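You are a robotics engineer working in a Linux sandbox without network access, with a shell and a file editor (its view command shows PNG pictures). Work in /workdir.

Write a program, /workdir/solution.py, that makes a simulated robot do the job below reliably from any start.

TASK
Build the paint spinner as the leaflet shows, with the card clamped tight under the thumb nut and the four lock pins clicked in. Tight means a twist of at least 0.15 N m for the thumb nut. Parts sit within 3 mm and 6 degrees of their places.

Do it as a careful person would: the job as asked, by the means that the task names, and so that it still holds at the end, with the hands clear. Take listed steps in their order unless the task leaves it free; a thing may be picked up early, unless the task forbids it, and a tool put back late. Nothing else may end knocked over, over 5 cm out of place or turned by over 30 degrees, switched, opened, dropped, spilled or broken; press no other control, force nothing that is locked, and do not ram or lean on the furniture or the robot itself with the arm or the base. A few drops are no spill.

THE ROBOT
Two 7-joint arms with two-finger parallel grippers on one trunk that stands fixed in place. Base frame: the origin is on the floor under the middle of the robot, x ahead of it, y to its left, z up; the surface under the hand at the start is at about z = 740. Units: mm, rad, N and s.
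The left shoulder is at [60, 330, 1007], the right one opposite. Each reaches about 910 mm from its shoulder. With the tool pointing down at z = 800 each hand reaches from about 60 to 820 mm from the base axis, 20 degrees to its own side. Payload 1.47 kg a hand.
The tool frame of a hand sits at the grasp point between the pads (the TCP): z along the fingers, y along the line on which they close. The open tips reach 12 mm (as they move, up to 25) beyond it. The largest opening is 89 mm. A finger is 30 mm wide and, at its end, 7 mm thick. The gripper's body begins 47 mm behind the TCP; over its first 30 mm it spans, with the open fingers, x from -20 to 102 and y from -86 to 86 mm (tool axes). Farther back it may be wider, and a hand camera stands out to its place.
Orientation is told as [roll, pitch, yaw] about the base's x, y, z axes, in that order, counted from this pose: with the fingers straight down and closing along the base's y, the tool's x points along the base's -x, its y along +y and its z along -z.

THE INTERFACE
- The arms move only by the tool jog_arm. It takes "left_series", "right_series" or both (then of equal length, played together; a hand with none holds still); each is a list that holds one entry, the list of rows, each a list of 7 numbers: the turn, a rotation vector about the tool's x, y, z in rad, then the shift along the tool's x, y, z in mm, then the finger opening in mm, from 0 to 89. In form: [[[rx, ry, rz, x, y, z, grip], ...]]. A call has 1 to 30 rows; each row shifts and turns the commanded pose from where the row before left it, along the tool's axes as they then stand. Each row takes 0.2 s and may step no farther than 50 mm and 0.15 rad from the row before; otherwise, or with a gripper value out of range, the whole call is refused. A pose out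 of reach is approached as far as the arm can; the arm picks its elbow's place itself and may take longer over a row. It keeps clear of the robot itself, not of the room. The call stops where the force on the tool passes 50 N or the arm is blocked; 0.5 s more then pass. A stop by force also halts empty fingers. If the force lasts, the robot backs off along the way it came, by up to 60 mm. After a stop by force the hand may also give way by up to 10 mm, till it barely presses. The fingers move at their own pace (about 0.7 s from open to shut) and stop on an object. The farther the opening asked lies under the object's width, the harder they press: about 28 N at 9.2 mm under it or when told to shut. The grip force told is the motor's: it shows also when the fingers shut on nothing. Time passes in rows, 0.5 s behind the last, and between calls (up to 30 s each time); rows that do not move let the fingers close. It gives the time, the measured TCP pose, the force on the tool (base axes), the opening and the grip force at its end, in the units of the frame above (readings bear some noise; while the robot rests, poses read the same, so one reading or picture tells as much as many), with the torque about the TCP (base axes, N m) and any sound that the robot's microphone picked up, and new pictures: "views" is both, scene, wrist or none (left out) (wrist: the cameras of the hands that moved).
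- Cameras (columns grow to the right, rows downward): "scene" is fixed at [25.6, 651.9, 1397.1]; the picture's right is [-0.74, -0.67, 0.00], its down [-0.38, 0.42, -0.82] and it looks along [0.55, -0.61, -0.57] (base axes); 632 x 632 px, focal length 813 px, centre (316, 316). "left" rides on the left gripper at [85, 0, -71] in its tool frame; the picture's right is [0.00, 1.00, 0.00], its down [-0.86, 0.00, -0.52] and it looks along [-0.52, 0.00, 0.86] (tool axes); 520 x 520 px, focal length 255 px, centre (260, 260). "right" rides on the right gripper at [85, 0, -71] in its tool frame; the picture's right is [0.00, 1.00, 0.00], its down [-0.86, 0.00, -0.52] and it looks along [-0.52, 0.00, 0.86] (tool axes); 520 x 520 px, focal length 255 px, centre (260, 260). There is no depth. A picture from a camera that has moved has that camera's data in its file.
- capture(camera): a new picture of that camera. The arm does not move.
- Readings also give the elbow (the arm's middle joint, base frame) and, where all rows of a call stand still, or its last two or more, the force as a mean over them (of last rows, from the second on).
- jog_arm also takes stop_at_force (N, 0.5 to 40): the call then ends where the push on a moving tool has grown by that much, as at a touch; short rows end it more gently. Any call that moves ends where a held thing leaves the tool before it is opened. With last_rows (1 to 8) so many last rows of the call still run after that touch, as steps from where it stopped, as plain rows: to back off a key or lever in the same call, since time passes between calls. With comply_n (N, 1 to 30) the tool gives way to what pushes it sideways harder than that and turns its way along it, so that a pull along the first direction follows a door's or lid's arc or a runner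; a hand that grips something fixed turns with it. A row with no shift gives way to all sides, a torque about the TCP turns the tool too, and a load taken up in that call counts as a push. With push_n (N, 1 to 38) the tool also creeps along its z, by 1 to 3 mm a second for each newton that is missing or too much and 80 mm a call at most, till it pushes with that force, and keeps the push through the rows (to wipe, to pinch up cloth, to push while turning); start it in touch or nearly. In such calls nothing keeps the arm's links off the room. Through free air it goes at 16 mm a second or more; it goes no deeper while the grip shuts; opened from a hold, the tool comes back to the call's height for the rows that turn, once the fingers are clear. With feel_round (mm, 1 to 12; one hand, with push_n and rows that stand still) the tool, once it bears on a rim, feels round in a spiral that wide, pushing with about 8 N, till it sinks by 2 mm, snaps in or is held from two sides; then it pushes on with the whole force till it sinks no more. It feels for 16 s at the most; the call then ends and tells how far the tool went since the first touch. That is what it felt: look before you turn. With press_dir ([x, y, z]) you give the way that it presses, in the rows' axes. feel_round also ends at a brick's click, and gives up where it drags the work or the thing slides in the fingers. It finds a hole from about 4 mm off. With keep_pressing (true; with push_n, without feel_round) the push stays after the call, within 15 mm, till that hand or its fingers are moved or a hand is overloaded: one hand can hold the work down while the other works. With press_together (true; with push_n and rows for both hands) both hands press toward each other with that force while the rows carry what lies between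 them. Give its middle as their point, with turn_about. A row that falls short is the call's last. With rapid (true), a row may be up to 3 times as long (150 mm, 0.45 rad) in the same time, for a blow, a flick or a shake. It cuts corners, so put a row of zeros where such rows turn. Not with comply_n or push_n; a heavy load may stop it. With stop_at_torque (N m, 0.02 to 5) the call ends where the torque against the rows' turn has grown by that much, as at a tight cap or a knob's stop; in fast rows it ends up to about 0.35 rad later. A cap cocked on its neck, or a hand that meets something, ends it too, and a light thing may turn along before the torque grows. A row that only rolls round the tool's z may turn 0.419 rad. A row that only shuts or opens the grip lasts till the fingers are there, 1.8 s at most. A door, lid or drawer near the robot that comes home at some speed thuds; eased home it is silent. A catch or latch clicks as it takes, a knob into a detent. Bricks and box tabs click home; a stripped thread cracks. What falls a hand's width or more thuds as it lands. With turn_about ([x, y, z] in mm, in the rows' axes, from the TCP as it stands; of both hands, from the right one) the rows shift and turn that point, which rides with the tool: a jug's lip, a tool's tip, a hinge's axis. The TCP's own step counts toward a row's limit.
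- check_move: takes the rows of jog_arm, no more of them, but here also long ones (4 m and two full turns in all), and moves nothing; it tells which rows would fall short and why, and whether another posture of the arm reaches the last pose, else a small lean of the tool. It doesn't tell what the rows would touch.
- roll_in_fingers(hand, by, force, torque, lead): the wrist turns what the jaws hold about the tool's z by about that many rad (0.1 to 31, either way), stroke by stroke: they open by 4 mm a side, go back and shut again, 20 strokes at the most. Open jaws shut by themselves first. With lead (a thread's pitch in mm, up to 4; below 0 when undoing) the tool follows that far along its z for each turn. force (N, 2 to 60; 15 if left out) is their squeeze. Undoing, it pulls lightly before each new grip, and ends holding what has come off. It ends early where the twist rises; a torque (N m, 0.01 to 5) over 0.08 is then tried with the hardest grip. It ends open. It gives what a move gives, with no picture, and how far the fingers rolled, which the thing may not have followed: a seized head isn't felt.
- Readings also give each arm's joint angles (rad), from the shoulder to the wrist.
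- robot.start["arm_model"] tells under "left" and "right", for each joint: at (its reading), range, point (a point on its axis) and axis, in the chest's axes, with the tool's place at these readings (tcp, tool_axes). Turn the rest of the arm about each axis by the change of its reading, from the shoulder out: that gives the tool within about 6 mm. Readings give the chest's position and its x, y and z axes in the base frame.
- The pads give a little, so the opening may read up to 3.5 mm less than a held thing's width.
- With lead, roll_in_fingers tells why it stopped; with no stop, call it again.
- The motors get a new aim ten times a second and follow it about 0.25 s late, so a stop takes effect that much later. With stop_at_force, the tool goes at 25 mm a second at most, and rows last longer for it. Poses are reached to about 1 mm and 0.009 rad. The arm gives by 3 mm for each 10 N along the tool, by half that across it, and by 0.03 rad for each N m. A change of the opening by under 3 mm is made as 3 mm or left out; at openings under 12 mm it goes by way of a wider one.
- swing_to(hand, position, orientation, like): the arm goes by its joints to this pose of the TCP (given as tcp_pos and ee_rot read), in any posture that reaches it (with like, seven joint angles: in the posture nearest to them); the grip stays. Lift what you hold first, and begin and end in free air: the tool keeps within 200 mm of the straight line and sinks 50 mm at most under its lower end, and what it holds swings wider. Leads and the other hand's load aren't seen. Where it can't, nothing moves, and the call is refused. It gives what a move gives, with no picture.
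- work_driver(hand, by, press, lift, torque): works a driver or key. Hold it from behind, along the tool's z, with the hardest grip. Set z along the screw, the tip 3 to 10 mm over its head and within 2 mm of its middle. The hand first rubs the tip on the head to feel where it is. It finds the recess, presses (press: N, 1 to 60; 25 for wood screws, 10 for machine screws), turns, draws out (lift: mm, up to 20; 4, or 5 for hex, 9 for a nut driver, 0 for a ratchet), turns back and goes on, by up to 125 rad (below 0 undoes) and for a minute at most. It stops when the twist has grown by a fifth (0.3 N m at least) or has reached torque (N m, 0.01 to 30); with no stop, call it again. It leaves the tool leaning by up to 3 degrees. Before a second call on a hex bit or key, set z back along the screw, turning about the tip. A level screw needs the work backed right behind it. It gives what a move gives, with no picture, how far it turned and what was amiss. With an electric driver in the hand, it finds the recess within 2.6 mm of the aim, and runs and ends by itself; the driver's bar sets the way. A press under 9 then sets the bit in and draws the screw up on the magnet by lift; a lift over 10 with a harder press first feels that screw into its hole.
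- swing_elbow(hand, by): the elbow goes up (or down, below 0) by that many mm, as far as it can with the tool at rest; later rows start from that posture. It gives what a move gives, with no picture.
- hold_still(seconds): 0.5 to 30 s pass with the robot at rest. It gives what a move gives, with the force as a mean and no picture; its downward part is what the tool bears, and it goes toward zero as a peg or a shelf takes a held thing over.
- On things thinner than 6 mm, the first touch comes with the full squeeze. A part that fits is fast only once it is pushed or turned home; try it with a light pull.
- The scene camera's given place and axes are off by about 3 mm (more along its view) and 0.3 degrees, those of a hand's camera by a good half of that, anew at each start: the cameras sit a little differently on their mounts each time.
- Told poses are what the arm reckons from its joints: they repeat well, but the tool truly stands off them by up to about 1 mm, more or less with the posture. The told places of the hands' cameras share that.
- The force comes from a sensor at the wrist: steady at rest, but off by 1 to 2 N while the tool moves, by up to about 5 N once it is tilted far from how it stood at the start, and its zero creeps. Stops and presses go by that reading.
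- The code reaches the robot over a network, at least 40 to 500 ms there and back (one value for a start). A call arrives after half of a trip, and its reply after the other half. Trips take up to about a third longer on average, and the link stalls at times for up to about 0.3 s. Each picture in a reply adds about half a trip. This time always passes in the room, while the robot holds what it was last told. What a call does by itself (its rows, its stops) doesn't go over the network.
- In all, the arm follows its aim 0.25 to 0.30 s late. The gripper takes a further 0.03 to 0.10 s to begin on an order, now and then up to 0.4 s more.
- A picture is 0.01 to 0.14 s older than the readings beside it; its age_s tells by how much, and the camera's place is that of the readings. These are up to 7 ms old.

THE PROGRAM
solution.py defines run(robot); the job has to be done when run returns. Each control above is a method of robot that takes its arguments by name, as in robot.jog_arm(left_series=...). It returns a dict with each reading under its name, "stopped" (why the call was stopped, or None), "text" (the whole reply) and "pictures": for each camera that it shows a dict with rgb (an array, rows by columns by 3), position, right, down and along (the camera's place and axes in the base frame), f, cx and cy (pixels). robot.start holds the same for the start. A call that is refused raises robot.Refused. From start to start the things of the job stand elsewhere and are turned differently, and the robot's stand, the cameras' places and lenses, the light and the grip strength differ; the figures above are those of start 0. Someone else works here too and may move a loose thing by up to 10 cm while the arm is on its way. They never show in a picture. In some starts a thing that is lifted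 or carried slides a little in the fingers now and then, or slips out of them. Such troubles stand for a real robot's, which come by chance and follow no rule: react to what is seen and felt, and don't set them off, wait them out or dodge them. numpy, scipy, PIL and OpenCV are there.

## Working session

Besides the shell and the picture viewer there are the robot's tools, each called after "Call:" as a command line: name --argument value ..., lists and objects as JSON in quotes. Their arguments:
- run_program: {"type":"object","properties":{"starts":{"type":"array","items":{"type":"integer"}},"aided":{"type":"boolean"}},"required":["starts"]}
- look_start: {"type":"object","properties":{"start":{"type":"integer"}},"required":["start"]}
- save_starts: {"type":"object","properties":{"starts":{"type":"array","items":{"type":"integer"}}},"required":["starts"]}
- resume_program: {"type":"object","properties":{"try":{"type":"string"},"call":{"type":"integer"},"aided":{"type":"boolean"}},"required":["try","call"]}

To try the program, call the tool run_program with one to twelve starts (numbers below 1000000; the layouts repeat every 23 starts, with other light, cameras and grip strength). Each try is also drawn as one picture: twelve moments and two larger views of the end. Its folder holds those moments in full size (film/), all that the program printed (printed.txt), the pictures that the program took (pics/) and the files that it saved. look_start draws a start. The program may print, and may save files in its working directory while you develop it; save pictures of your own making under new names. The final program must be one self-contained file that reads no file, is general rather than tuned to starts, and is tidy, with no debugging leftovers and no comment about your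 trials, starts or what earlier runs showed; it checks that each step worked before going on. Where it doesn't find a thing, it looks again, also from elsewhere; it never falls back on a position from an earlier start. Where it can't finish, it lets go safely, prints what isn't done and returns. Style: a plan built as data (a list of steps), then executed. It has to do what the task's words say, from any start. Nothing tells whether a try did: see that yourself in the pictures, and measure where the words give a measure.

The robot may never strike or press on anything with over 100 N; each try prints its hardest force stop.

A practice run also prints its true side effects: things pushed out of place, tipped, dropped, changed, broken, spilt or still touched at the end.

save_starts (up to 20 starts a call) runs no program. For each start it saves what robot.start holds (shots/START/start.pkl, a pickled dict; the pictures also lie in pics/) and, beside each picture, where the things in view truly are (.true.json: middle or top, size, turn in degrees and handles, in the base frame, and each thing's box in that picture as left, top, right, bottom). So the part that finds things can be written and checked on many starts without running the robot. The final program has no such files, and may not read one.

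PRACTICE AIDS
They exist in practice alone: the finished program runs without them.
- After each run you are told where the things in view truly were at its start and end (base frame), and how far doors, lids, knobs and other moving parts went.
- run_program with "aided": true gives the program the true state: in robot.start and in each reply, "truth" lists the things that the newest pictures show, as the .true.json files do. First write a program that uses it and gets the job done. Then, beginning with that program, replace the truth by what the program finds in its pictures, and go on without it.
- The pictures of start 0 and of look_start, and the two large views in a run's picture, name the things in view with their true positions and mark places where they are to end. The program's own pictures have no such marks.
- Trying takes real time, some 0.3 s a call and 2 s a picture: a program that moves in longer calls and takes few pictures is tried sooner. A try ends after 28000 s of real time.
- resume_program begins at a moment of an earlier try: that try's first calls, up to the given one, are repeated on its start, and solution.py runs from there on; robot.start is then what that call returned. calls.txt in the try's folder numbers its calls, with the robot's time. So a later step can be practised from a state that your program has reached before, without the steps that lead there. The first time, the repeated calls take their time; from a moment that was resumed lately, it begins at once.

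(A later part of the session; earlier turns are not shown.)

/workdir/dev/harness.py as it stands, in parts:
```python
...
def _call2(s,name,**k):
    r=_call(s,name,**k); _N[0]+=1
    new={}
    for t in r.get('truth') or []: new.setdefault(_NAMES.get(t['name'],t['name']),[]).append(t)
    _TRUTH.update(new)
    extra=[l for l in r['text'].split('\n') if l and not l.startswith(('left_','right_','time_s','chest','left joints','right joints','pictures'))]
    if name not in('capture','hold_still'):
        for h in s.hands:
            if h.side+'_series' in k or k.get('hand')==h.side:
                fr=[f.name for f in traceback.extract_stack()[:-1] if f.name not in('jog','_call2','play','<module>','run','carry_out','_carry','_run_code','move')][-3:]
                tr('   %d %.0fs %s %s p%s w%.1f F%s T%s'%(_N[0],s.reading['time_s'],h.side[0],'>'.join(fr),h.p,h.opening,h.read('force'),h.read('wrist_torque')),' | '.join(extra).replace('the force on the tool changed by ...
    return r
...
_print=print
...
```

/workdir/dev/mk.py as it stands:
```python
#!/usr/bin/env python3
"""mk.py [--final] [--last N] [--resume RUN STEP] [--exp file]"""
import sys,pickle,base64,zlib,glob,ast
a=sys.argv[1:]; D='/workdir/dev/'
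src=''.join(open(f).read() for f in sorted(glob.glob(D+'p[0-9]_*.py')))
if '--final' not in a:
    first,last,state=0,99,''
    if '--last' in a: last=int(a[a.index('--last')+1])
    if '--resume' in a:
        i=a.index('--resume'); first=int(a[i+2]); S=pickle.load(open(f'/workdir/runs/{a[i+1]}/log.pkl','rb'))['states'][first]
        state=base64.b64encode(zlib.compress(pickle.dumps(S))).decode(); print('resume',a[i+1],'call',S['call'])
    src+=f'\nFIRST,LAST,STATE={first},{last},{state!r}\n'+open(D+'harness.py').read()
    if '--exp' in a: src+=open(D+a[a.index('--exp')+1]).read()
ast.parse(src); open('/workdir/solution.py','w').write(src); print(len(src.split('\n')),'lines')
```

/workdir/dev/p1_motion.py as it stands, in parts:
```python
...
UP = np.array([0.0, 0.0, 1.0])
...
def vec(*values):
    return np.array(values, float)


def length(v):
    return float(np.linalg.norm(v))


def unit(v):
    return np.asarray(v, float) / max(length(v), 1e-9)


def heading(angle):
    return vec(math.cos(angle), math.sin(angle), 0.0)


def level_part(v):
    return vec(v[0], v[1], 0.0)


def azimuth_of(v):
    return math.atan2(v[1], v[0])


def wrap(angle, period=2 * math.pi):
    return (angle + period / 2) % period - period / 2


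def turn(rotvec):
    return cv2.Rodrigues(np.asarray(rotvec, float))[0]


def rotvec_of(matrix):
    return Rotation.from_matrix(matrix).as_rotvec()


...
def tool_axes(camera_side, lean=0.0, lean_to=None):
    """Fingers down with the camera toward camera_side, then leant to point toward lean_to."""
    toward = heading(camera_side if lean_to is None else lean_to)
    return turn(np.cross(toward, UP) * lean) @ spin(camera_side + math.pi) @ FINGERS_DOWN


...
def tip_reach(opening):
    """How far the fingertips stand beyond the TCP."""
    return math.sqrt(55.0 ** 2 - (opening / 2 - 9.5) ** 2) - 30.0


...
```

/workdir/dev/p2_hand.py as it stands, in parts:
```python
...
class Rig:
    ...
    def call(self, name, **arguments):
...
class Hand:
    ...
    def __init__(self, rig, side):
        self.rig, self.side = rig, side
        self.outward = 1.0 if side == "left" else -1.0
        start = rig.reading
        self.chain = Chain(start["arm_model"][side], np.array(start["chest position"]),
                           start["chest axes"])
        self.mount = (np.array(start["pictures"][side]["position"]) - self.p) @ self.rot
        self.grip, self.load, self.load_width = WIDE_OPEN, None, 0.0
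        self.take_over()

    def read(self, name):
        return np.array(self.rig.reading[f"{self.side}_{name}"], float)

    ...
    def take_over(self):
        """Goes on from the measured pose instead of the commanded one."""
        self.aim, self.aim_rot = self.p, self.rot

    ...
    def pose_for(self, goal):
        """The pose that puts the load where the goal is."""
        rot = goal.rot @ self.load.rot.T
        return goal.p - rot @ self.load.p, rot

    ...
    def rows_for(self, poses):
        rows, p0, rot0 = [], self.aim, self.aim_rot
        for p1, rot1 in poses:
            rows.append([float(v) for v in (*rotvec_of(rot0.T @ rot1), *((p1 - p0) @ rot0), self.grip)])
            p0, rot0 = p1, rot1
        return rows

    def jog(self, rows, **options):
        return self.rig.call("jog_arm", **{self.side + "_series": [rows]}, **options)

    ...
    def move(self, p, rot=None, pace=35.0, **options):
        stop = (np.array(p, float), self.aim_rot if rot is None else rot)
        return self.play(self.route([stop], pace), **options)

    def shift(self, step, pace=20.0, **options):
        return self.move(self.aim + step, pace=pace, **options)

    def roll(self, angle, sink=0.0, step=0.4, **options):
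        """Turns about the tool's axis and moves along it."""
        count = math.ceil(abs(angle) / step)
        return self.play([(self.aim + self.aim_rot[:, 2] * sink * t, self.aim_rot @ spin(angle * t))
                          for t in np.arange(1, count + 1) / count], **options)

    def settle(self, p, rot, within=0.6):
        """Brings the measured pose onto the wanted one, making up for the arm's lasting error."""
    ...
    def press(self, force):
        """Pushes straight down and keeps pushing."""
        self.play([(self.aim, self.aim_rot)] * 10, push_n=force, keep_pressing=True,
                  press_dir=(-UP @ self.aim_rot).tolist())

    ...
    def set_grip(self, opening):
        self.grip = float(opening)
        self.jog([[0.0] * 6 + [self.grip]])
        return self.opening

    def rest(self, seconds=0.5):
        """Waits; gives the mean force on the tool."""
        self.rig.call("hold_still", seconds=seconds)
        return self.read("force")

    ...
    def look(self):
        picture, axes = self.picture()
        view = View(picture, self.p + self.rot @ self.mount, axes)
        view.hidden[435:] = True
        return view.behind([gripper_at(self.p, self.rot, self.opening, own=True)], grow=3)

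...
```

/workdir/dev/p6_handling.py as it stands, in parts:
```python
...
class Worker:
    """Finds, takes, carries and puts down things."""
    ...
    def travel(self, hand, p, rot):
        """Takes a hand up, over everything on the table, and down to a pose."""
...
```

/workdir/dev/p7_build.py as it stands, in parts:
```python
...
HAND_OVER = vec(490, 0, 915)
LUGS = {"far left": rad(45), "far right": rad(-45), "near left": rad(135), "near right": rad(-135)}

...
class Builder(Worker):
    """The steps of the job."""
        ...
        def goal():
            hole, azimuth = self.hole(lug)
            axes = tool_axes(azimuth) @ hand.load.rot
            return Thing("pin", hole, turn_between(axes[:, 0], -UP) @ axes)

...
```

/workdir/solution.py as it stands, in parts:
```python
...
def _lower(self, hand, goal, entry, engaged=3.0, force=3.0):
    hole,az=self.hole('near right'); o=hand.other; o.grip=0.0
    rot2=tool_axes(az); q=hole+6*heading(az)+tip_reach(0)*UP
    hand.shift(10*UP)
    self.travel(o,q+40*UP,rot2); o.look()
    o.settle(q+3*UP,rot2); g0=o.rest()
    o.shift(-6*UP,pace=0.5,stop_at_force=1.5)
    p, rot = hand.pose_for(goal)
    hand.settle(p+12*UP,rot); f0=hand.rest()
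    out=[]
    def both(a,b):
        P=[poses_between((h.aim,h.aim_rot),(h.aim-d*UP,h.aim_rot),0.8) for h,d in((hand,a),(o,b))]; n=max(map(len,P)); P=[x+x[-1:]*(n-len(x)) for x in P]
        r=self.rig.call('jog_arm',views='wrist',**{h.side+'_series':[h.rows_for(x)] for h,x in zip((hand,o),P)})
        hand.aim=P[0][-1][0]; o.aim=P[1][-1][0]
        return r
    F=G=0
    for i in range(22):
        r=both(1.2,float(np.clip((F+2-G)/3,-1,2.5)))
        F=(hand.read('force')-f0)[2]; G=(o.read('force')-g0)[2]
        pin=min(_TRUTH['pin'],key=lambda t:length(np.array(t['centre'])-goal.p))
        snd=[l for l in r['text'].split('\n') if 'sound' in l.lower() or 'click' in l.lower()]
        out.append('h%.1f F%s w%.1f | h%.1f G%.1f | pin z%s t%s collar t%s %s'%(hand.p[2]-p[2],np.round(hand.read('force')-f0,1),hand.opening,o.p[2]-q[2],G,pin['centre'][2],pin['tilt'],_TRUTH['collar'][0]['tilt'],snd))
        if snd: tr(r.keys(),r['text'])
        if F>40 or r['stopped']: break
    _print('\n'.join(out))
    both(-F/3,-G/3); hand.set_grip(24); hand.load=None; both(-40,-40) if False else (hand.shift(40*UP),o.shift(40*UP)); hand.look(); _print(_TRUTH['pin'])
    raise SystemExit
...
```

```bash
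cd /workdir; cat > dev/x5.py <<'E'

def _lower(self, hand, goal, entry, engaged=3.0, force=3.0):
    hole,az=self.hole('near right'); o=hand.other; o.grip=0.0
    rot2=tool_axes(az+0.5); q=hole+6*heading(az)+tip_reach(0)*UP
    hand.shift(10*UP)
    self.travel(o,q+30*UP,rot2)
    o.settle(q+3*UP,rot2); g0=o.rest()
    o.shift(-6*UP,pace=0.5,stop_at_force=1.5)
    p, rot = hand.pose_for(goal)
    hand.settle(p+11.5*UP+vec(1.5,-1.5,0),rot); f0=hand.rest()
    def rep(name,r,full=False):
        hand.take_over()
        r2=self.rig.call('capture',camera=hand.side)
        pin=min(_TRUTH['pin'],key=lambda t:length(np.array(t['centre'])-goal.p))
        extra=[l for l in r['text'].split('\n') if l and not l.startswith(('left_','right_','time_s','chest','left joints','right joints','pictures'))]
        _print(name,'t%.0f'%r['time_s'],'d',np.round(hand.p-p,1),'F',np.round(hand.read('force')-f0,1),'| h%.1f G%.1f'%(o.p[2]-q[2],(o.read('force')-g0)[2]),'pin',pin['centre'],pin['tilt'],'collar',_TRUTH['collar'][0]['centre'],_TRUTH['collar'][0]['tilt'],extra,[ (k,r[k]) for k in r if not k.startswith(('left','right','text','truth','chest','pictures','time'))])
    still=lambda n:[[0.0]*6+[hand.grip]]*n
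    rep('feel',hand.jog(still(5),push_n=15,feel_round=3))
    hand.set_grip(23); hand.load=None; hand.take_over(); hand.shift(16*UP); hand.set_grip(0)
    hand.move(vec(*p[:2],hand.aim[2]),rot)
    hand.shift(-15*UP,pace=1.0,stop_at_force=3)
    for f in (20,26,32,38):
        rep('push%d'%f,hand.jog(still(8),push_n=f,keep_pressing=True))
    hand.shift(40*UP); o.shift(40*UP); hand.look(); _print(_TRUTH['pin'][-1])
    raise SystemExit
Worker.lower_in=_lower
E
python3 dev/mk.py --resume 023_start3 10 --last 10 --exp x5.py
```

```text
resume 023_start3 call 442
1835 lines
```

Call:
resume_program --try "023_start3" --call 442 --aided true

```text
start 3: the program ran to its end; ended at 607 s after 59 calls; force stops 0; side effects: none; picture: runs/026_start3/film.png
truly, at the start (base frame, mm): spinner base middle [607.0, 115.0, 768.0], turned -11.0 degrees; drip tub middle [703.0, 304.0, 755.0], turned 2.0 degrees; thrust bearing middle [575.0, 447.0, 745.0], turned 50.0 degrees; spinner platter middle [499.0, 383.0, 757.0], turned 90.0 degrees; spin card middle [475.0, -138.0, 759.0], turned -118.0 degrees; splash collar middle [658.0, -142.0, 759.0], turned -32.0 degrees; thumb nut middle [526.0, -66.0, 747.0], turned -161.0 degrees; lock pin middle [383.0, 213.0, 747.0], turned 134.0 degrees; lock pin middle [368.0, -270.0, 747.0], turned 7.0 degrees; lock pin middle [708.0, 107.0, 747.0], turned -7.0 degrees; lock pin middle [393.0, 87.0, 747.0], turned -147.0 degrees; platter rest middle [455.0, 225.0, 749.0], turned -90.0 degrees; card rest middle [475.0, -138.0, 749.0], turned -118.0 degrees; pin holder middle [455.0, 50.0, 748.0], turned -90.0 degrees
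truly, at the end (base frame, mm): spinner base middle [558.0, 51.0, 768.0], turned 0.0 degrees; drip tub middle [558.0, 51.0, 777.0], turned 0.0 degrees; spinner platter middle [558.0, 51.0, 801.0], turned 39.0 degrees; spin card middle [558.0, 50.0, 802.0], turned -150.0 degrees; splash collar middle [558.0, 51.0, 806.0], turned 0.0 degrees; thumb nut middle [558.0, 51.0, 810.0], turned 123.0 degrees; lock pin middle [383.0, 213.0, 747.0], turned 134.0 degrees; lock pin middle [368.0, -270.0, 747.0], turned 7.0 degrees; lock pin middle [708.0, 107.0, 747.0], turned -7.0 degrees; lock pin middle [616.0, 108.0, 801.0], turned -42.0 degrees; pin holder middle [455.0, 50.0, 748.0], turned -90.0 degrees; card rest middle [475.0, -141.0, 749.0], turned -117.0 degrees; platter rest middle [455.0, 225.0, 749.0], turned -90.0 degrees; spinner leaflet middle [895.0, -32.0, 873.0], turned -85.0 degrees
feel t588 d [-1.7  0.4  4.5] F [-0.7 -0.1  1. ] | h-0.3 G-0.3 pin [614.0, 108.0, 802.0] 6 collar [558.0, 51.0, 807.0] 0 ['the left tool went since the first touch: [-4.4, 2.6, -5.3]', 'stopped in row 5 (left hand): it sank and bears again, or is held from two sides; the commanded pose is now the measured one'] [('stopped', 'stopped in row 5 (left hand): it sank and bears again, or is held from two sides; the commanded pose is now the measured one'), ('the left tool went since the first touch', [-4.4, 2.6, -5.3]), ('stopped in row 5 (left hand)', 'it sank and bears again, or is held from two sides; the commanded pose is now the measured one')]
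push20 t597 d [ 5.  -0.8 12.3] F [-0.9  0.9 19.3] | h3.7 G4.1 pin [617.0, 108.0, 800.0] 10 collar [559.0, 52.0, 808.0] 2 [] [('stopped', None)]
push26 t599 d [ 6.1 -1.2 11.3] F [-1.9  1.9 25. ] | h4.9 G5.6 pin [618.0, 108.0, 800.0] 12 collar [560.0, 52.0, 808.0] 2 [] [('stopped', None)]
push32 t601 d [ 6.9 -1.4 10.6] F [-2.5  1.8 30.6] | h6.1 G6.8 pin [618.0, 108.0, 799.0] 14 collar [560.0, 52.0, 809.0] 3 [] [('stopped', None)]
push38 t604 d [ 7.9 -1.9 10. ] F [-4.8  2.7 37.3] | h6.9 G8.2 pin [619.0, 107.0, 799.0] 16 collar [561.0, 52.0, 809.0] 3 [] [('stopped', None)]
{'name': 'lock pin', 'centre': [616.0, 108.0, 801.0], 'size': [14.0, 14.0, 22.0], 'yaw': -42.0, 'tilt': 2, 'foot_top_z': [790.0, 813.0]}
calls 501 time 606.8
```

```bash
cd /workdir; cat > dev/x5.py <<'E'

class Push:
    def __init__(self, hand, p, rot):
        self.hand, self.spot, self.rot, self.zero = hand, p, rot, hand.rest()
    @property
    def force(self): return self.hand.read("force") - self.zero
    def pose(self, wanted):
        hand, force = self.hand, self.force
        more = float(np.clip(wanted - force[2], -8, 4))
        drift = level_part(hand.p - self.spot - 0.3 * force)
        ahead = unit(level_part(hand.p - hand.chain.shoulder))
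        return (hand.aim - 0.7 * drift - more * (0.45 * UP + 0.2 * ahead * (force[2] > 1.5)),
                turn(0.7*rotvec_of(self.rot @ hand.rot.T)) @ hand.aim_rot)
def together(rig,pushes,wanted):
    P=[x.pose(w) for x,w in zip(pushes,wanted)]
    rows={x.hand.side+'_series':[x.hand.rows_for([((x.hand.aim+p[0])/2,p[1]),p,p,p])] for x,p in zip(pushes,P)}
    r=rig.call('jog_arm',views='wrist',**rows)
    for x,p in zip(pushes,P): x.hand.aim,x.hand.aim_rot=p
    return r

def _lower(self, hand, goal, entry, engaged=3.0, force=3.0):
    hole,az=self.hole('near right'); o=hand.other; o.grip=0.0
    rot2=tool_axes(az+0.5); q=hole+6*heading(az)+tip_reach(0)*UP
    hand.shift(10*UP)
    self.travel(o,q+30*UP,rot2)
    o.settle(q+3*UP,rot2); B=Push(o,q,rot2)
    o.shift(-6*UP,pace=0.5,stop_at_force=1.5)
    p, rot = hand.pose_for(goal)
    hand.settle(p+11.5*UP,rot); A=Push(hand,p,rot)
    def rep(r):
        pin=min(_TRUTH['pin'],key=lambda t:length(np.array(t['centre'])-goal.p))
        extra=[l for l in r['text'].split('\n') if l and not l.startswith(('left_','right_','time_s','chest','left joints','right joints','pictures'))]
        _print('d',np.round(hand.p-p,1),'F',np.round(A.force,1),'a',np.round(hand.aim-p,1),'| h%.1f G%.1f'%(o.p[2]-q[2],B.force[2]),'pin',pin['centre'][2],pin['tilt'],'c',_TRUTH['collar'][0]['tilt'],extra or '')
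    def ramp(top,n):
        for i in range(n):
            F=A.force[2]; r=together(self.rig,(A,B),(F+3,0.6*F+2)); rep(r)
            if A.force[2]>top or r['stopped']: break
        for i in range(8):
            F=max(A.force[2]-8,0); r=together(self.rig,(A,B),(F,0.6*F+1.5))
            if A.force[2]<2: break
        rep(r)
    ramp(19,14)
    hand.set_grip(23); hand.load=None; hand.take_over(); hand.shift(16*UP); hand.set_grip(0)
    hand.settle(vec(*p[:2],hand.aim[2]),rot); A=Push(hand,p,rot)
    hand.shift(-15*UP,pace=1.0,stop_at_force=2); o.take_over()
    ramp(43,22)
    hand.shift(40*UP); o.shift(40*UP); hand.look(); _print(_TRUTH['pin'][-1])
    raise SystemExit
Worker.lower_in=_lower
E
python3 dev/mk.py --resume 023_start3 10 --last 10 --exp x5.py
```

```text
resume 023_start3 call 442
1858 lines
```

Call:
resume_program --try "023_start3" --call 442 --aided true

```text
start 3: the program ran to its end; ended at 663 s after 102 calls; force stops 0; side effects: none; picture: runs/027_start3/film.png
truly, at the start (base frame, mm): spinner base middle [607.0, 115.0, 768.0], turned -11.0 degrees; drip tub middle [703.0, 304.0, 755.0], turned 2.0 degrees; thrust bearing middle [575.0, 447.0, 745.0], turned 50.0 degrees; spinner platter middle [499.0, 383.0, 757.0], turned 90.0 degrees; spin card middle [475.0, -138.0, 759.0], turned -118.0 degrees; splash collar middle [658.0, -142.0, 759.0], turned -32.0 degrees; thumb nut middle [526.0, -66.0, 747.0], turned -161.0 degrees; lock pin middle [383.0, 213.0, 747.0], turned 134.0 degrees; lock pin middle [368.0, -270.0, 747.0], turned 7.0 degrees; lock pin middle [708.0, 107.0, 747.0], turned -7.0 degrees; lock pin middle [393.0, 87.0, 747.0], turned -147.0 degrees; platter rest middle [455.0, 225.0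, 749.0], turned -90.0 degrees; card rest middle [475.0, -138.0, 749.0], turned -118.0 degrees; pin holder middle [455.0, 50.0, 748.0], turned -90.0 degrees
truly, at the end (base frame, mm): spinner base middle [558.0, 51.0, 768.0], turned 0.0 degrees; drip tub middle [558.0, 51.0, 777.0], turned -1.0 degrees; spinner platter middle [558.0, 51.0, 801.0], turned 39.0 degrees; spin card middle [558.0, 50.0, 802.0], turned -150.0 degrees; splash collar middle [558.0, 51.0, 807.0], turned -1.0 degrees; thumb nut middle [558.0, 51.0, 810.0], turned 123.0 degrees; lock pin middle [383.0, 213.0, 747.0], turned 134.0 degrees; lock pin middle [368.0, -270.0, 747.0], turned 7.0 degrees; lock pin middle [708.0, 107.0, 747.0], turned -7.0 degrees; lock pin middle [616.0, 107.0, 797.0], turned -46.0 degrees; pin holder middle [455.0, 50.0, 748.0], turned -90.0 degrees; card rest middle [475.0, -141.0, 749.0], turned -117.0 degrees; platter rest middle [455.0, 225.0, 749.0], turned -90.0 degrees; spinner leaflet middle [895.0, -32.0, 873.0], turned -85.0 degrees
. ] a [-3.9 -0.3 -3.5] | h-0.6 G8.7 pin 802.0 1 c 0 
d [-0.5  0.1  4.7] F [-0.2 -0.5 13.3] a [-4.6 -0.5 -4.8] | h-0.6 G8.7 pin 802.0 1 c 0 
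d [-0.5  0.1  4.6] F [-0.6  0.1 14.8] a [-4.8 -0.4 -6.2] | h-0.6 G10.3 pin 802.0 1 c 0 
d [ 0.7 -0.8  4.6] F [ 0.1  0.8 -0.2] a [ 0.2 -1.9  6.2] | h-0.6 G2.6 pin 802.0 0 c 0 
d [-0.1  0.  13.3] F [-0.2  0.   2.5] a [-0. -0. 12.] | h-0.6 G2.3 pin 802.0 0 c 0 
d [-0.2 -0.1 13.2] F [0.  0.6 5.2] a [-0.5  0.2 10.6] | h-0.6 G2.4 pin 802.0 0 c 0 
d [-0.4  0.1 13.2] F [ 0.2 -0.2  6.1] a [-0.9  0.6  9.3] | h-0.6 G5.6 pin 802.0 0 c 0 
d [-0.2  0.2 13.1] F [-0.2 -0.1  7.8] a [-1.2  0.7  7.9] | h-0.6 G5.6 pin 802.0 0 c 0 
d [ 0.2  0.1 13. ] F [-1.2  0.3 10.7] a [-1.6  0.7  6.6] | h-0.5 G4.7 pin 802.0 0 c 0 
d [-0.2  0.3 13. ] F [-0.3 -0.3 11.4] a [-2.5  0.9  5.2] | h-0.6 G7.2 pin 802.0 1 c 0 
d [-0.6  0.4 12.9] F [ 0.7  0.4 12.3] a [-3.   0.9  3.9] | h-0.6 G7.1 pin 802.0 1 c 0 
d [-0.6  0.4 12.8] F [-0.2  0.3 15.1] a [-3.   0.9  2.5] | h-0.6 G9.0 pin 802.0 1 c 0 
d [-0.2  0.1 12.7] F [-0.5  0.4 16.4] a [-3.1  0.9  1.2] | h-0.6 G10.8 pin 802.0 1 c 0 
d [-0.1 -0.3 12.4] F [-1.3  0.5 17.6] a [-3.6  1.1 -0.2] | h-0.6 G10.9 pin 801.0 1 c 0 
d [-0.6  0.  12.3] F [-0.6  0.5 18.9] a [-4.4  1.6 -1.5] | h-0.6 G12.8 pin 801.0 1 c 0 
d [-0.  0. 12.] F [-0.6  0.2 21.4] a [-4.6  2.  -2.9] | h-0.6 G12.7 pin 801.0 1 c 0 
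d [-0.5  0.2 11.7] F [-0.3  0.2 22.4] a [-5.3  2.2 -4.2] | h-0.6 G15.1 pin 801.0 2 c 0 
d [-0.2  0.3 11.5] F [-0.7  0.9 24.3] a [-5.5  2.3 -5.6] | h-0.6 G13.7 pin 800.0 1 c 0 
d [-0.7  0.6  8.2] F [ 1.9 -1.2 19.6] a [-6.1  2.5 -6.9] | h-0.7 G15.6 pin 797.0 2 c 0 ['heard: snap']
d [-0.4  0.3  8. ] F [ 1.3 -0.8 21.5] a [-5.7  2.1 -8.3] | h-0.6 G15.9 pin 797.0 1 c 0 
d [-0.2  0.2  7.8] F [ 0.  -0.2 23.3] a [-5.7  1.9 -9.6] | h-0.6 G13.7 pin 797.0 0 c 0 
d [0.1 0.1 7.7] F [-1.   0.  24.9] a [ -6.1   1.9 -11. ] | h-0.6 G15.4 pin 796.0 0 c 0 
d [-0.1  0.1  7.6] F [-0.7  0.5 27.6] a [ -6.9   2.1 -12.3] | h-0.6 G16.2 pin 796.0 0 c 0 
d [0.2 0.1 7.5] F [-1.1  1.2 28.6] a [ -7.5   2.3 -13.7] | h-0.6 G18.0 pin 796.0 0 c 0 
d [-0.   0.   7.6] F [ 0.6  0.3 29.4] a [ -8.4   2.7 -15. ] | h-0.6 G19.9 pin 796.0 0 c 0 
d [0.1 0.1 7.5] F [-0.1 -0.7 32. ] a [ -8.8   3.  -16.4] | h-0.6 G17.9 pin 796.0 0 c 0 
d [ 0.1 -0.2  8.2] F [ 0.5 -0.4  0.6] a [-0.1 -0.3  9.1] | h-0.6 G2.7 pin 797.0 0 c 0 
{'name': 'lock pin', 'centre': [616.0, 107.0, 797.0], 'size': [14.0, 14.0, 22.0], 'yaw': -46.0, 'tilt': 0, 'foot_top_z': [785.0, 808.0]}
calls 544 time 663.2
```

View /workdir/tmp/leaf.png

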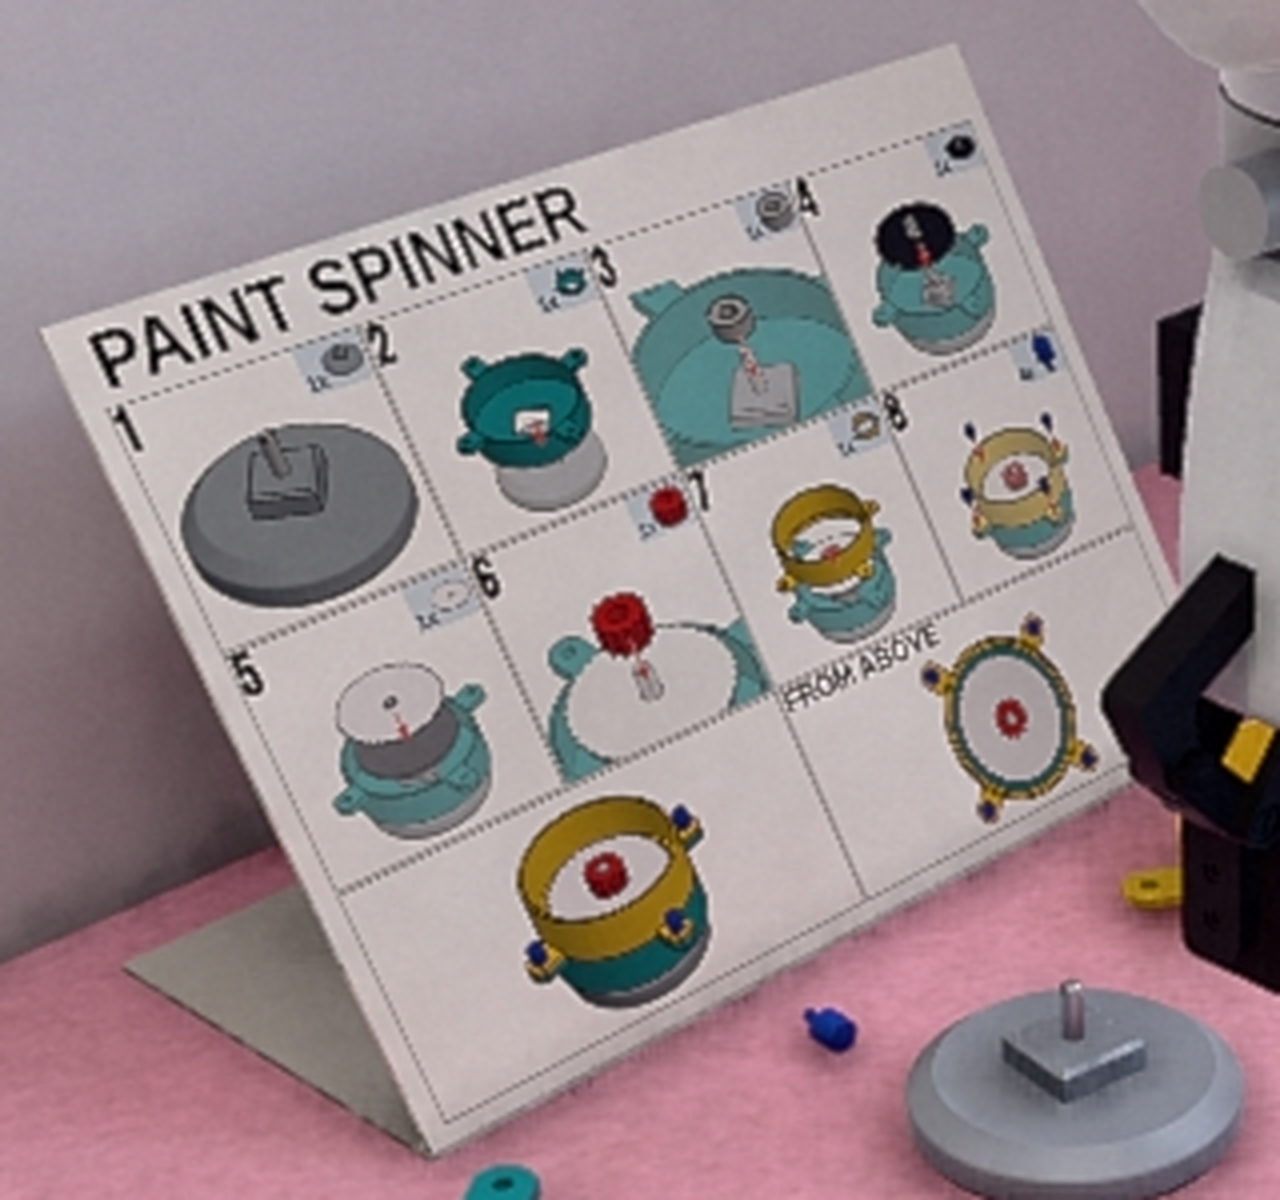

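```bash
cd /workdir; head -16 runs/027_start3/printed.txt | cut -c1-150; grep -rhi "heard" runs/*/trace.txt | sed 's/.*heard/heard/' | cut -c1-40 | sort | uniq -c; grep -n "heard" runs/0*/trace.txt | cut -c1-170 | head -20
```

```text
d [-0.  -0.5 10.9] F [-0.1  0.2 -0.3] a [ 0.  -1.1 11.4] | h-0.6 G2.5 pin 808.0 1 c 0 
d [-0.3 -0.1  9.3] F [-0.3 -1.4  0. ] a [ 0.  -0.7 10. ] | h-0.6 G2.5 pin 807.0 1 c 0 
d [-0.3 -0.1  8.9] F [-2.6 -1.1  2. ] a [ 0.2 -0.9  8.7] | h-0.4 G0.3 pin 806.0 1 c 0 
d [-0.3 -0.2  8.2] F [-1.8 -0.7  3. ] a [-0.7 -0.9  7.3] | h-0.6 G3.4 pin 806.0 1 c 0 
d [-0.2  0.   8. ] F [ 0.5 -1.4  3.5] a [-1.4 -0.7  6. ] | h-0.6 G3.4 pin 805.0 1 c 0 
d [-0.2  0.   7.7] F [-0.2 -1.3  4.8] a [-1.7 -0.8  4.6] | h-0.6 G3.3 pin 805.0 1 c 0 
d [-0.3  0.1  7.3] F [-1.  -0.8  6.5] a [-2.1 -0.8  3.3] | h-0.6 G4.4 pin 805.0 1 c 0 
d [-0.2  0.   6.9] F [ 0.2 -0.7  7.5] a [-2.7 -0.9  1.9] | h-0.6 G4.6 pin 804.0 0 c 0 
d [-0.3 -0.2  6.6] F [-1.  -0.4  9.2] a [-3.  -0.8  0.6] | h-0.6 G5.4 pin 804.0 0 c 0 
d [-0.4  0.1  5.7] F [ 1.7 -1.   7.7] a [-3.6 -0.5 -0.8] | h-0.6 G7.2 pin 803.0 1 c 0 
d [-0.2  0.   5.5] F [-0.4  0.2 11.3] a [-3.5 -0.6 -2.1] | h-0.6 G7.1 pin 802.0 1 c 0 
d [0.1 0.2 5.3] F [-0.1 -0.9 12. ] a [-3.9 -0.3 -3.5] | h-0.6 G8.7 pin 802.0 1 c 0 
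d [-0.5  0.1  4.7] F [-0.2 -0.5 13.3] a [-4.6 -0.5 -4.8] | h-0.6 G8.7 pin 802.0 1 c 0 
d [-0.5  0.1  4.6] F [-0.6  0.1 14.8] a [-4.8 -0.4 -6.2] | h-0.6 G10.3 pin 802.0 1 c 0 
d [ 0.7 -0.8  4.6] F [ 0.1  0.8 -0.2] a [ 0.2 -1.9  6.2] | h-0.6 G2.6 pin 802.0 0 c 0 
d [-0.1  0.  13.3] F [-0.2  0.   2.5] a [-0. -0. 12.] | h-0.6 G2.3 pin 802.0 0 c 0 
      2 heard: snap
runs/027_start3/trace.txt:119:   525 638s l _lower>ramp>together p[618.5 111.5 832. ] w0.0 F[ 2.4 -1.6 20.1] T[0.01 0.11 0.03] heard: snap
runs/027_start3/trace.txt:120:   525 638s r _lower>ramp>together p[496.9 -11.8 820. ] w0.0 F[-0.1 -0.1 15.1] T[ 0.07 -0.01  0.01] heard: snap
```

```bash
cd /workdir; grep -rn "roll_in_fingers" dev dev_old runs/*/calls.txt 2>/dev/null | cut -c1-200 | head; cat dev/x4.py; grep -n "pull_tight" runs/023_start3/trace.txt | cut -c1-150 | head -40; cat runs/023_start3/printed.txt | cut -c1-160 | head -50
```

```text
dev/e7.py:11:        r=g.call('roll_in_fingers',hand='left',by=6.0,lead=1.75); st(L,'rolled'); g.snap('left','rolled'); g.show('thumb nut','spinner platter','spin card','spinner base')
dev_old/e7.py:11:        r=g.call('roll_in_fingers',hand='left',by=6.0,lead=1.75); st(L,'rolled'); g.snap('left','rolled'); g.show('thumb nut','spinner platter','spin card','spinner base')
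runs/010_start0/calls.txt:158:158 206.6 s roll_in_fingers
runs/010_start0/calls.txt:160:160 235.4 s roll_in_fingers
runs/011_start0/calls.txt:158:158 206.6 s roll_in_fingers
runs/011_start0/calls.txt:160:160 235.4 s roll_in_fingers
runs/012_start0/calls.txt:158:158 206.6 s roll_in_fingers
runs/012_start0/calls.txt:160:160 235.4 s roll_in_fingers
runs/013_start0/calls.txt:158:158 206.6 s roll_in_fingers
runs/013_start0/calls.txt:160:160 235.4 s roll_in_fingers

_rest=Hand.rest
def _rest2(h,seconds=0.5):
    r=_rest(h,seconds)
    if traceback.extract_stack()[-2].name=='pull_tight':
        F,T,G=h.read('force'),h.read('wrist_torque'),h.other.read('force')
        h.rig.call('capture',camera=h.side)
        tr('      twist',T,'F',F,'holder',G,h.other.p,[(_TRUTH[k][0]['yaw'],_TRUTH[k][0]['tilt']) for k in('nut','platter','card','tub') if k in _TRUTH],_TRUTH['nut'][0]['centre'])
    return r
Hand.rest=_rest2
70:   316 408s r tighten_nut>pull_tight>roll p[557.6  50.5 832.1] w39.6 F[ 0.2 -0.1 -0.4] T[ 0.02  0.01 -0.01] 
71:   317 409s r tighten_nut>pull_tight>settle p[558.6  50.8 831.1] w39.6 F[ 0.2 -0.2 -0.5] T[ 0.03  0.01 -0.01] 
73:   320 411s r tighten_nut>pull_tight>set_grip p[558.6  51.  831.3] w32.4 F[ 0.4  0.  -0.4] T[ 0.04  0.01 -0.01] 
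74:   321 414s l tighten_nut>pull_tight>shift p[559.  115.5 814.6] w0.0 F[ 0.5 -0.1  1.6] T[ 0.01  0.01 -0.14] stopped in row 9 (left hand): F; 
75:   322 414s r tighten_nut>pull_tight>shift p[558.7  51.  831.2] w32.4 F[-0.6 -1.2  4.1] T[-0.07  0.05  0.  ] 
76:   323 417s l tighten_nut>pull_tight>press p[559.6 115.7 812.5] w0.0 F[-1.4  2.2 11.6] T[-0.21  0.08 -0.22] 
77:   324 418s r tighten_nut>pull_tight>roll p[558.8  51.6 831.2] w32.4 F[-0.4 -0.9  3.9] T[-0.26 -0.02  0.12] 
79:   327 420s r tighten_nut>pull_tight>roll p[558.6  51.5 831.1] w32.4 F[1.9 0.8 3.6] T[-0.31 -0.06  0.09] 
81:   330 422s r tighten_nut>pull_tight>roll p[558.7  51.6 831.1] w32.4 F[-0.1 -0.7  3.8] T[-0.28 -0.03  0.12] 
83:   333 424s r tighten_nut>pull_tight>roll p[558.6  51.8 831. ] w32.4 F[ 0.1 -0.4  4. ] T[-0.33 -0.04  0.13] 
85:   336 426s r tighten_nut>pull_tight>roll p[558.6  51.7 831. ] w32.4 F[0.2 0.5 3.8] T[-0.24 -0.02  0.15] 
87:   339 428s r tighten_nut>pull_tight>roll p[558.4  51.7 831. ] w32.4 F[0.2 0.2 3.9] T[-0.2  -0.03  0.18] 
89:   342 429s r tighten_nut>pull_tight>roll p[558.3  51.7 830.9] w32.4 F[0.1 0.2 4.1] T[-0.23 -0.01  0.18] 
91:   345 431s r tighten_nut>pull_tight>roll p[557.9  51.7 831. ] w32.4 F[-0.4  0.3  3.9] T[-0.26 -0.03  0.22] 
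93:   348 433s r tighten_nut>pull_tight>roll p[557.7  52.  831. ] w32.4 F[-0.4  1.   3.9] T[-0.27  0.    0.23] 
95:   351 435s r tighten_nut>pull_tight>roll p[557.7  52.  830.9] w32.4 F[0.4 1.  3.6] T[-0.31  0.03  0.25] 
97:   354 437s r tighten_nut>pull_tight>roll p[557.7  52.1 830.9] w32.4 F[-0.2  0.4  3.7] T[-0.23  0.04  0.29] 
99:   357 439s r tighten_nut>pull_tight>roll p[557.9  52.1 830.9] w32.4 F[0.9 1.2 3.4] T[-0.27  0.09  0.27] 
101:   360 441s r tighten_nut>pull_tight>roll p[558.   52.1 830.9] w32.4 F[0.8 1.4 3.2] T[-0.22  0.03  0.25] 
103:   363 443s r tighten_nut>pull_tight>roll p[557.4  52.5 830.9] w32.4 F[0.  1.4 3.6] T[-0.2   0.01  0.24] 
105:   366 445s r tighten_nut>pull_tight>roll p[557.2  52.9 830.8] w32.0 F[0.4 2.7 3.2] T[-0.08  0.02  0.2 ] 
107:   369 447s r tighten_nut>pull_tight>roll p[557.1  53.4 830.9] w32.0 F[-1.8  1.8  4. ] T[-0.19  0.08  0.26] 
109:   372 449s l _run_module_as_main>tighten_nut>pull_tight p[559.3 115.3 811.6] w0.0 F[2.8 0.6 4.7] T[-0.03  0.04 -0.1 ] 
110:   373 450s r tighten_nut>pull_tight>set_grip p[557.2  53.  830.9] w40.0 F[ 0.3  0.  -0.6] T[0.01 0.04 0.01] 
111:   374 452s r tighten_nut>pull_tight>roll p[557.9  51.1 829.3] w40.0 F[-0.3  0.4  1.8] T[-0.03 -0.01  0.  ] right hand out of reach, approached as
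112:   375 453s r tighten_nut>pull_tight>roll p[559.   50.5 829.6] w40.0 F[ 1.7 -0.4  1.9] T[-0.01  0.01  0.01] 
113:   376 454s r tighten_nut>pull_tight>settle p[557.8  51.  830.1] w40.0 F[ 0.4 -0.2 -0.3] T[ 0.03  0.05 -0.02] 
114:   377 455s r tighten_nut>pull_tight>settle p[558.   50.8 831.5] w40.0 F[ 0.4 -0.3 -0.5] T[ 0.06  0.05 -0.02] 
116:   380 458s r tighten_nut>pull_tight>set_grip p[557.1  52.7 832.3] w33.2 F[ 0.5  3.2 -0.5] T[ 0.06  0.04 -0.01] 
117:   381 458s l tighten_nut>pull_tight>shift p[558.  115.2 811. ] w0.0 F[0.6 0.5 1.8] T[-0.07  0.01 -0.14] stopped in row 2 (left hand): F; 
118:   382 459s r tighten_nut>pull_tight>shift p[557.1  52.8 832.3] w33.2 F[-0.6 -1.1  4. ] T[-0.02  0.1   0.01] 
119:   383 462s l tighten_nut>pull_tight>press p[558.8 115.6 809.3] w0.0 F[-3.   3.3 15.3] T[-0.3   0.12 -0.21] 
120:   384 463s r tighten_nut>pull_tight>roll p[557.4  53.5 832.1] w33.2 F[1.3 0.5 3.7] T[-0.4  -0.08  0.06] 
122:   387 465s r tighten_nut>pull_tight>roll p[557.3  53.4 832.1] w33.2 F[ 0.8 -0.7  4. ] T[-0.3  -0.06  0.19] 
124:   390 467s r tighten_nut>pull_tight>roll p[556.9  53.5 831.8] w33.2 F[-0.2 -0.9  4.7] T[-0.28 -0.09  0.26] 
126:   393 469s r tighten_nut>pull_tight>roll p[556.6  53.7 831.7] w33.2 F[0.7 1.  4.1] T[-0.29 -0.09  0.25] 
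128:   396 470s r tighten_nut>pull_tight>roll p[556.4  54.  831.6] w33.2 F[-0.1  1.2  4.3] T[-0.31 -0.12  0.26] 
130:   399 472s r tighten_nut>pull_tight>roll p[556.   54.2 831.6] w33.2 F[0.  1.1 3.9] T[-0.27 -0.08  0.22] 
132:   402 474s r tighten_nut>pull_tight>roll p[556.   54.4 831.6] w32.8 F[-1.8  1.   4.1] T[-0.27 -0.03  0.2 ] 
134:   405 476s r tighten_nut>pull_tight>roll p[556.1  54.4 831.7] w32.8 F[0.2 2.3 3.7] T[-0.22 -0.08  0.3 ] 
[485] The paint spinner is built.
calls 485 time 581.7
```

```bash
cd /workdir; cat > dev/x6.py <<'E'

def _pt(self, turner, holder, brake, nut):
    def truth():
        turner.rig.call('capture',camera=turner.side)
        return [(_TRUTH[k][0]['yaw'],_TRUTH[k][0]['tilt']) for k in('nut','platter','card') if k in _TRUTH],_TRUTH['nut'][0]['centre']
    def grip(push):
        toward = azimuth_of(brake.rot[:, 2])
        turner.roll(wrap(azimuth_of(turner.aim_rot[:, 1]) - toward - 0.25, math.pi) + 0.01)
        turner.settle(nut.p + (3 + tip_reach(32)) * UP, turner.aim_rot)
        turner.rest(1.0)
        slack = turner.read("wrist_torque")[2]
        turner.set_grip(0)
        holder.shift(-10 * UP, pace=1.0, stop_at_force=2.0)
        holder.press(push)
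        return slack
    grip(10); _print('before',truth(),turner.joints)
    r=self.rig.call('roll_in_fingers',hand=turner.side,by=1.2,force=60,torque=0.25,lead=1.5)
    _print([l for l in r['text'].split('\n') if l and not l.startswith(('left_','right_','chest','left joints','right joints','pictures'))],turner.opening,turner.p)
    _print('after',truth()); turner.take_over(); turner.grip=40.0
    holder.move(brake.p + 5 * UP); _print('free',truth())
    slack=grip(10)
    for i in range(8):
        turner.roll(0.04); turner.rest(); _print('%.2f'%(turner.read('wrist_torque')[2]-slack),truth())
    holder.move(brake.p + 5 * UP); turner.set_grip(40); _print('end',truth())
Builder.pull_tight=_pt
E
python3 dev/mk.py --resume 019_start3 8 --last 8 --exp x6.py; grep twist runs/023_start3/trace.txt | cut -c1-190 | head -18
```

```text
resume 019_start3 call 248
1834 lines
      twist [ 0.05  0.01 -0.01] F [ 0.2 -0.2 -0.6] holder [ 0.3 -0.1  0.3] [559.2 115.6 821.9] [(166.0, 0), (55.0, 0), (-136.0, 0), (0.0, 0)] [558.0, 52.0, 810.0]
      twist [-0.26 -0.03  0.04] F [-0.2 -0.6  3.7] holder [-1.   2.2 11.4] [560.1 115.8 812.5] [(163.0, 1), (54.0, 1), (-137.0, 1), (0.0, 0)] [559.0, 52.0, 810.0]
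      twist [-0.29 -0.05  0.04] F [1.7 0.6 3.5] holder [-0.2  1.8 11. ] [560.5 115.7 812.5] [(160.0, 1), (53.0, 1), (-137.0, 1), (0.0, 0)] [558.0, 52.0, 810.0]
      twist [-0.3  -0.04  0.06] F [ 0.  -0.5  3.8] holder [-0.1  2.7 12.5] [561.2 115.7 812.1] [(157.0, 2), (53.0, 2), (-138.0, 2), (0.0, 0)] [559.0, 52.0, 810.0]
      twist [-0.32 -0.07  0.09] F [-0.1 -0.4  4. ] holder [ 0.7  2.5 11.7] [561.5 115.7 811.9] [(155.0, 2), (52.0, 2), (-138.0, 2), (0.0, 0)] [559.0, 52.0, 810.0]
      twist [-0.26 -0.02  0.12] F [0.3 0.7 3.7] holder [ 1.3  2.  11.6] [561.6 115.7 812. ] [(152.0, 2), (52.0, 2), (-139.0, 2), (0.0, 0)] [559.0, 52.0, 810.0]
      twist [-0.22  0.    0.14] F [0.2 0.2 4. ] holder [ 2.   1.8 11.2] [561.9 115.7 811.9] [(149.0, 2), (51.0, 2), (-139.0, 2), (0.0, 0)] [558.0, 52.0, 810.0]
      twist [-0.22  0.    0.14] F [0.  0.2 4.1] holder [ 2.4  1.6 11.2] [562.1 115.7 811.9] [(147.0, 2), (51.0, 2), (-140.0, 2), (0.0, 0)] [558.0, 52.0, 810.0]
      twist [-0.29  0.    0.14] F [-0.1  0.7  3.8] holder [ 2.8  1.  11.6] [562.5 115.8 811.7] [(144.0, 2), (50.0, 2), (-141.0, 2), (0.0, 0)] [558.0, 52.0, 810.0]
      twist [-0.29 -0.02  0.18] F [-0.2  0.6  3.9] holder [ 3.5  1.  10.9] [562.7 115.9 811.5] [(141.0, 2), (49.0, 2), (-142.0, 2), (0.0, 0)] [558.0, 52.0, 810.0]
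      twist [-0.31  0.04  0.17] F [0.2 1.  3.7] holder [ 3.6  1.3 12.8] [563.1 115.7 811.2] [(139.0, 3), (48.0, 3), (-142.0, 3), (0.0, 0)] [558.0, 52.0, 810.0]
      twist [-0.24  0.02  0.2 ] F [-0.1  0.7  3.7] holder [ 3.7  1.3 12.7] [563.3 115.8 811. ] [(136.0, 3), (47.0, 3), (-143.0, 3), (0.0, 0)] [558.0, 52.0, 810.0]
      twist [-0.3   0.04  0.2 ] F [0.6 1.3 3.4] holder [ 4.3  0.9 12. ] [563.6 115.8 810.9] [(134.0, 3), (47.0, 3), (-144.0, 3), (0.0, 0)] [558.0, 52.0, 810.0]
      twist [-0.24  0.02  0.21] F [0.6 1.4 3.3] holder [ 4.2  0.8 11.6] [563.6 116.  810.7] [(134.0, 4), (46.0, 4), (-144.0, 4), (0.0, 0)] [558.0, 52.0, 810.0]
      twist [-0.21  0.01  0.19] F [-0.1  1.4  3.5] holder [ 4.2  1.1 11.3] [563.6 116.1 810.5] [(133.0, 4), (46.0, 4), (-144.0, 4), (0.0, 0)] [558.0, 53.0, 810.0]
      twist [-0.13  0.03  0.12] F [0.5 2.9 3.2] holder [ 3.3  1.3 12.5] [563.5 116.  810.3] [(133.0, 5), (46.0, 5), (-144.0, 5), (0.0, 0)] [558.0, 53.0, 810.0]
      twist [-0.19  0.07  0.21] F [-1.8  1.9  3.9] holder [ 4.2  1.  11.6] [563.7 116.  810. ] [(133.0, 5), (46.0, 5), (-144.0, 5), (0.0, 0)] [558.0, 53.0, 810.0]
      twist [ 0.09  0.05 -0.01] F [ 0.4 -0.5 -0.6] holder [0.5 0.6 1.9] [558.1 115.4 810.1] [(134.0, 7), (47.0, 7), (-143.0, 7), (0.0, 0)] [558.0, 54.0, 811.0]
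```

Call:
resume_program --try "019_start3" --call 248 --aided true

```text
start 3: the program ran to its end; ended at 483 s after 126 calls; force stops 0; side effects: none; picture: runs/028_start3/film.png
truly, at the start (base frame, mm): spinner base middle [607.0, 115.0, 768.0], turned -11.0 degrees; drip tub middle [703.0, 304.0, 755.0], turned 2.0 degrees; thrust bearing middle [575.0, 447.0, 745.0], turned 50.0 degrees; spinner platter middle [499.0, 383.0, 757.0], turned 90.0 degrees; spin card middle [475.0, -138.0, 759.0], turned -118.0 degrees; splash collar middle [658.0, -142.0, 759.0], turned -32.0 degrees; thumb nut middle [526.0, -66.0, 747.0], turned -161.0 degrees; lock pin middle [383.0, 213.0, 747.0], turned 134.0 degrees; lock pin middle [368.0, -270.0, 747.0], turned 7.0 degrees; lock pin middle [708.0, 107.0, 747.0], turned -7.0 degrees; lock pin middle [393.0, 87.0, 747.0], turned -147.0 degrees; platter rest middle [455.0, 225.0, 749.0], turned -90.0 degrees; card rest middle [475.0, -138.0, 749.0], turned -118.0 degrees; pin holder middle [455.0, 50.0, 748.0], turned -90.0 degrees
truly, at the end (base frame, mm): drip tub middle [558.0, 50.0, 777.0], turned -1.0 degrees; spinner platter middle [558.0, 50.0, 801.0], turned 42.0 degrees; spin card middle [558.0, 49.0, 802.0], turned -148.0 degrees; splash collar middle [658.0, -142.0, 759.0], turned -32.0 degrees; thumb nut middle [558.0, 50.0, 810.0], turned 131.0 degrees; lock pin middle [383.0, 213.0, 747.0], turned 134.0 degrees; lock pin middle [368.0, -270.0, 747.0], turned 7.0 degrees; lock pin middle [393.0, 87.0, 747.0], turned -147.0 degrees; pin holder middle [455.0, 50.0, 748.0], turned -90.0 degrees; platter rest middle [455.0, 225.0, 749.0], turned -90.0 degrees; card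 rest middle [475.0, -141.0, 749.0], turned -117.0 degrees; spinner leaflet middle [895.0, -32.0, 873.0], turned -85.0 degrees
before ([(166.0, 1), (54.0, 1), (-136.0, 1)], [558.0, 51.0, 810.0]) [ 3.01 -1.34 -1.64  1.38 -1.33  1.56 -2.15]
['time_s: 446.2', 'fingers rolled: 0.175', 'strokes: 2', 'stopped: the twist at the wrist rose to the torque asked for'] 72.0 [558.9  55.  836. ]
after ([(142.0, 13), (46.0, 13), (-144.0, 13)], [558.0, 55.0, 812.0])
free ([(145.0, 11), (49.0, 11), (-141.0, 11)], [558.0, 54.0, 812.0])
0.07 ([(143.0, 8), (48.0, 8), (-142.0, 8)], [558.0, 53.0, 811.0])
0.15 ([(141.0, 8), (46.0, 8), (-144.0, 8)], [558.0, 53.0, 811.0])
0.17 ([(140.0, 8), (45.0, 8), (-145.0, 8)], [558.0, 53.0, 811.0])
0.23 ([(139.0, 8), (44.0, 8), (-146.0, 8)], [558.0, 53.0, 811.0])
0.24 ([(137.0, 8), (44.0, 8), (-146.0, 8)], [558.0, 53.0, 811.0])
0.25 ([(135.0, 8), (43.0, 8), (-147.0, 8)], [558.0, 52.0, 811.0])
0.26 ([(134.0, 8), (43.0, 8), (-147.0, 8)], [558.0, 52.0, 811.0])
0.26 ([(131.0, 8), (42.0, 8), (-148.0, 8)], [558.0, 52.0, 811.0])
end ([(131.0, 1), (42.0, 1), (-148.0, 1)], [558.0, 50.0, 810.0])
[374] The paint spinner is built.
calls 374 time 482.7
```

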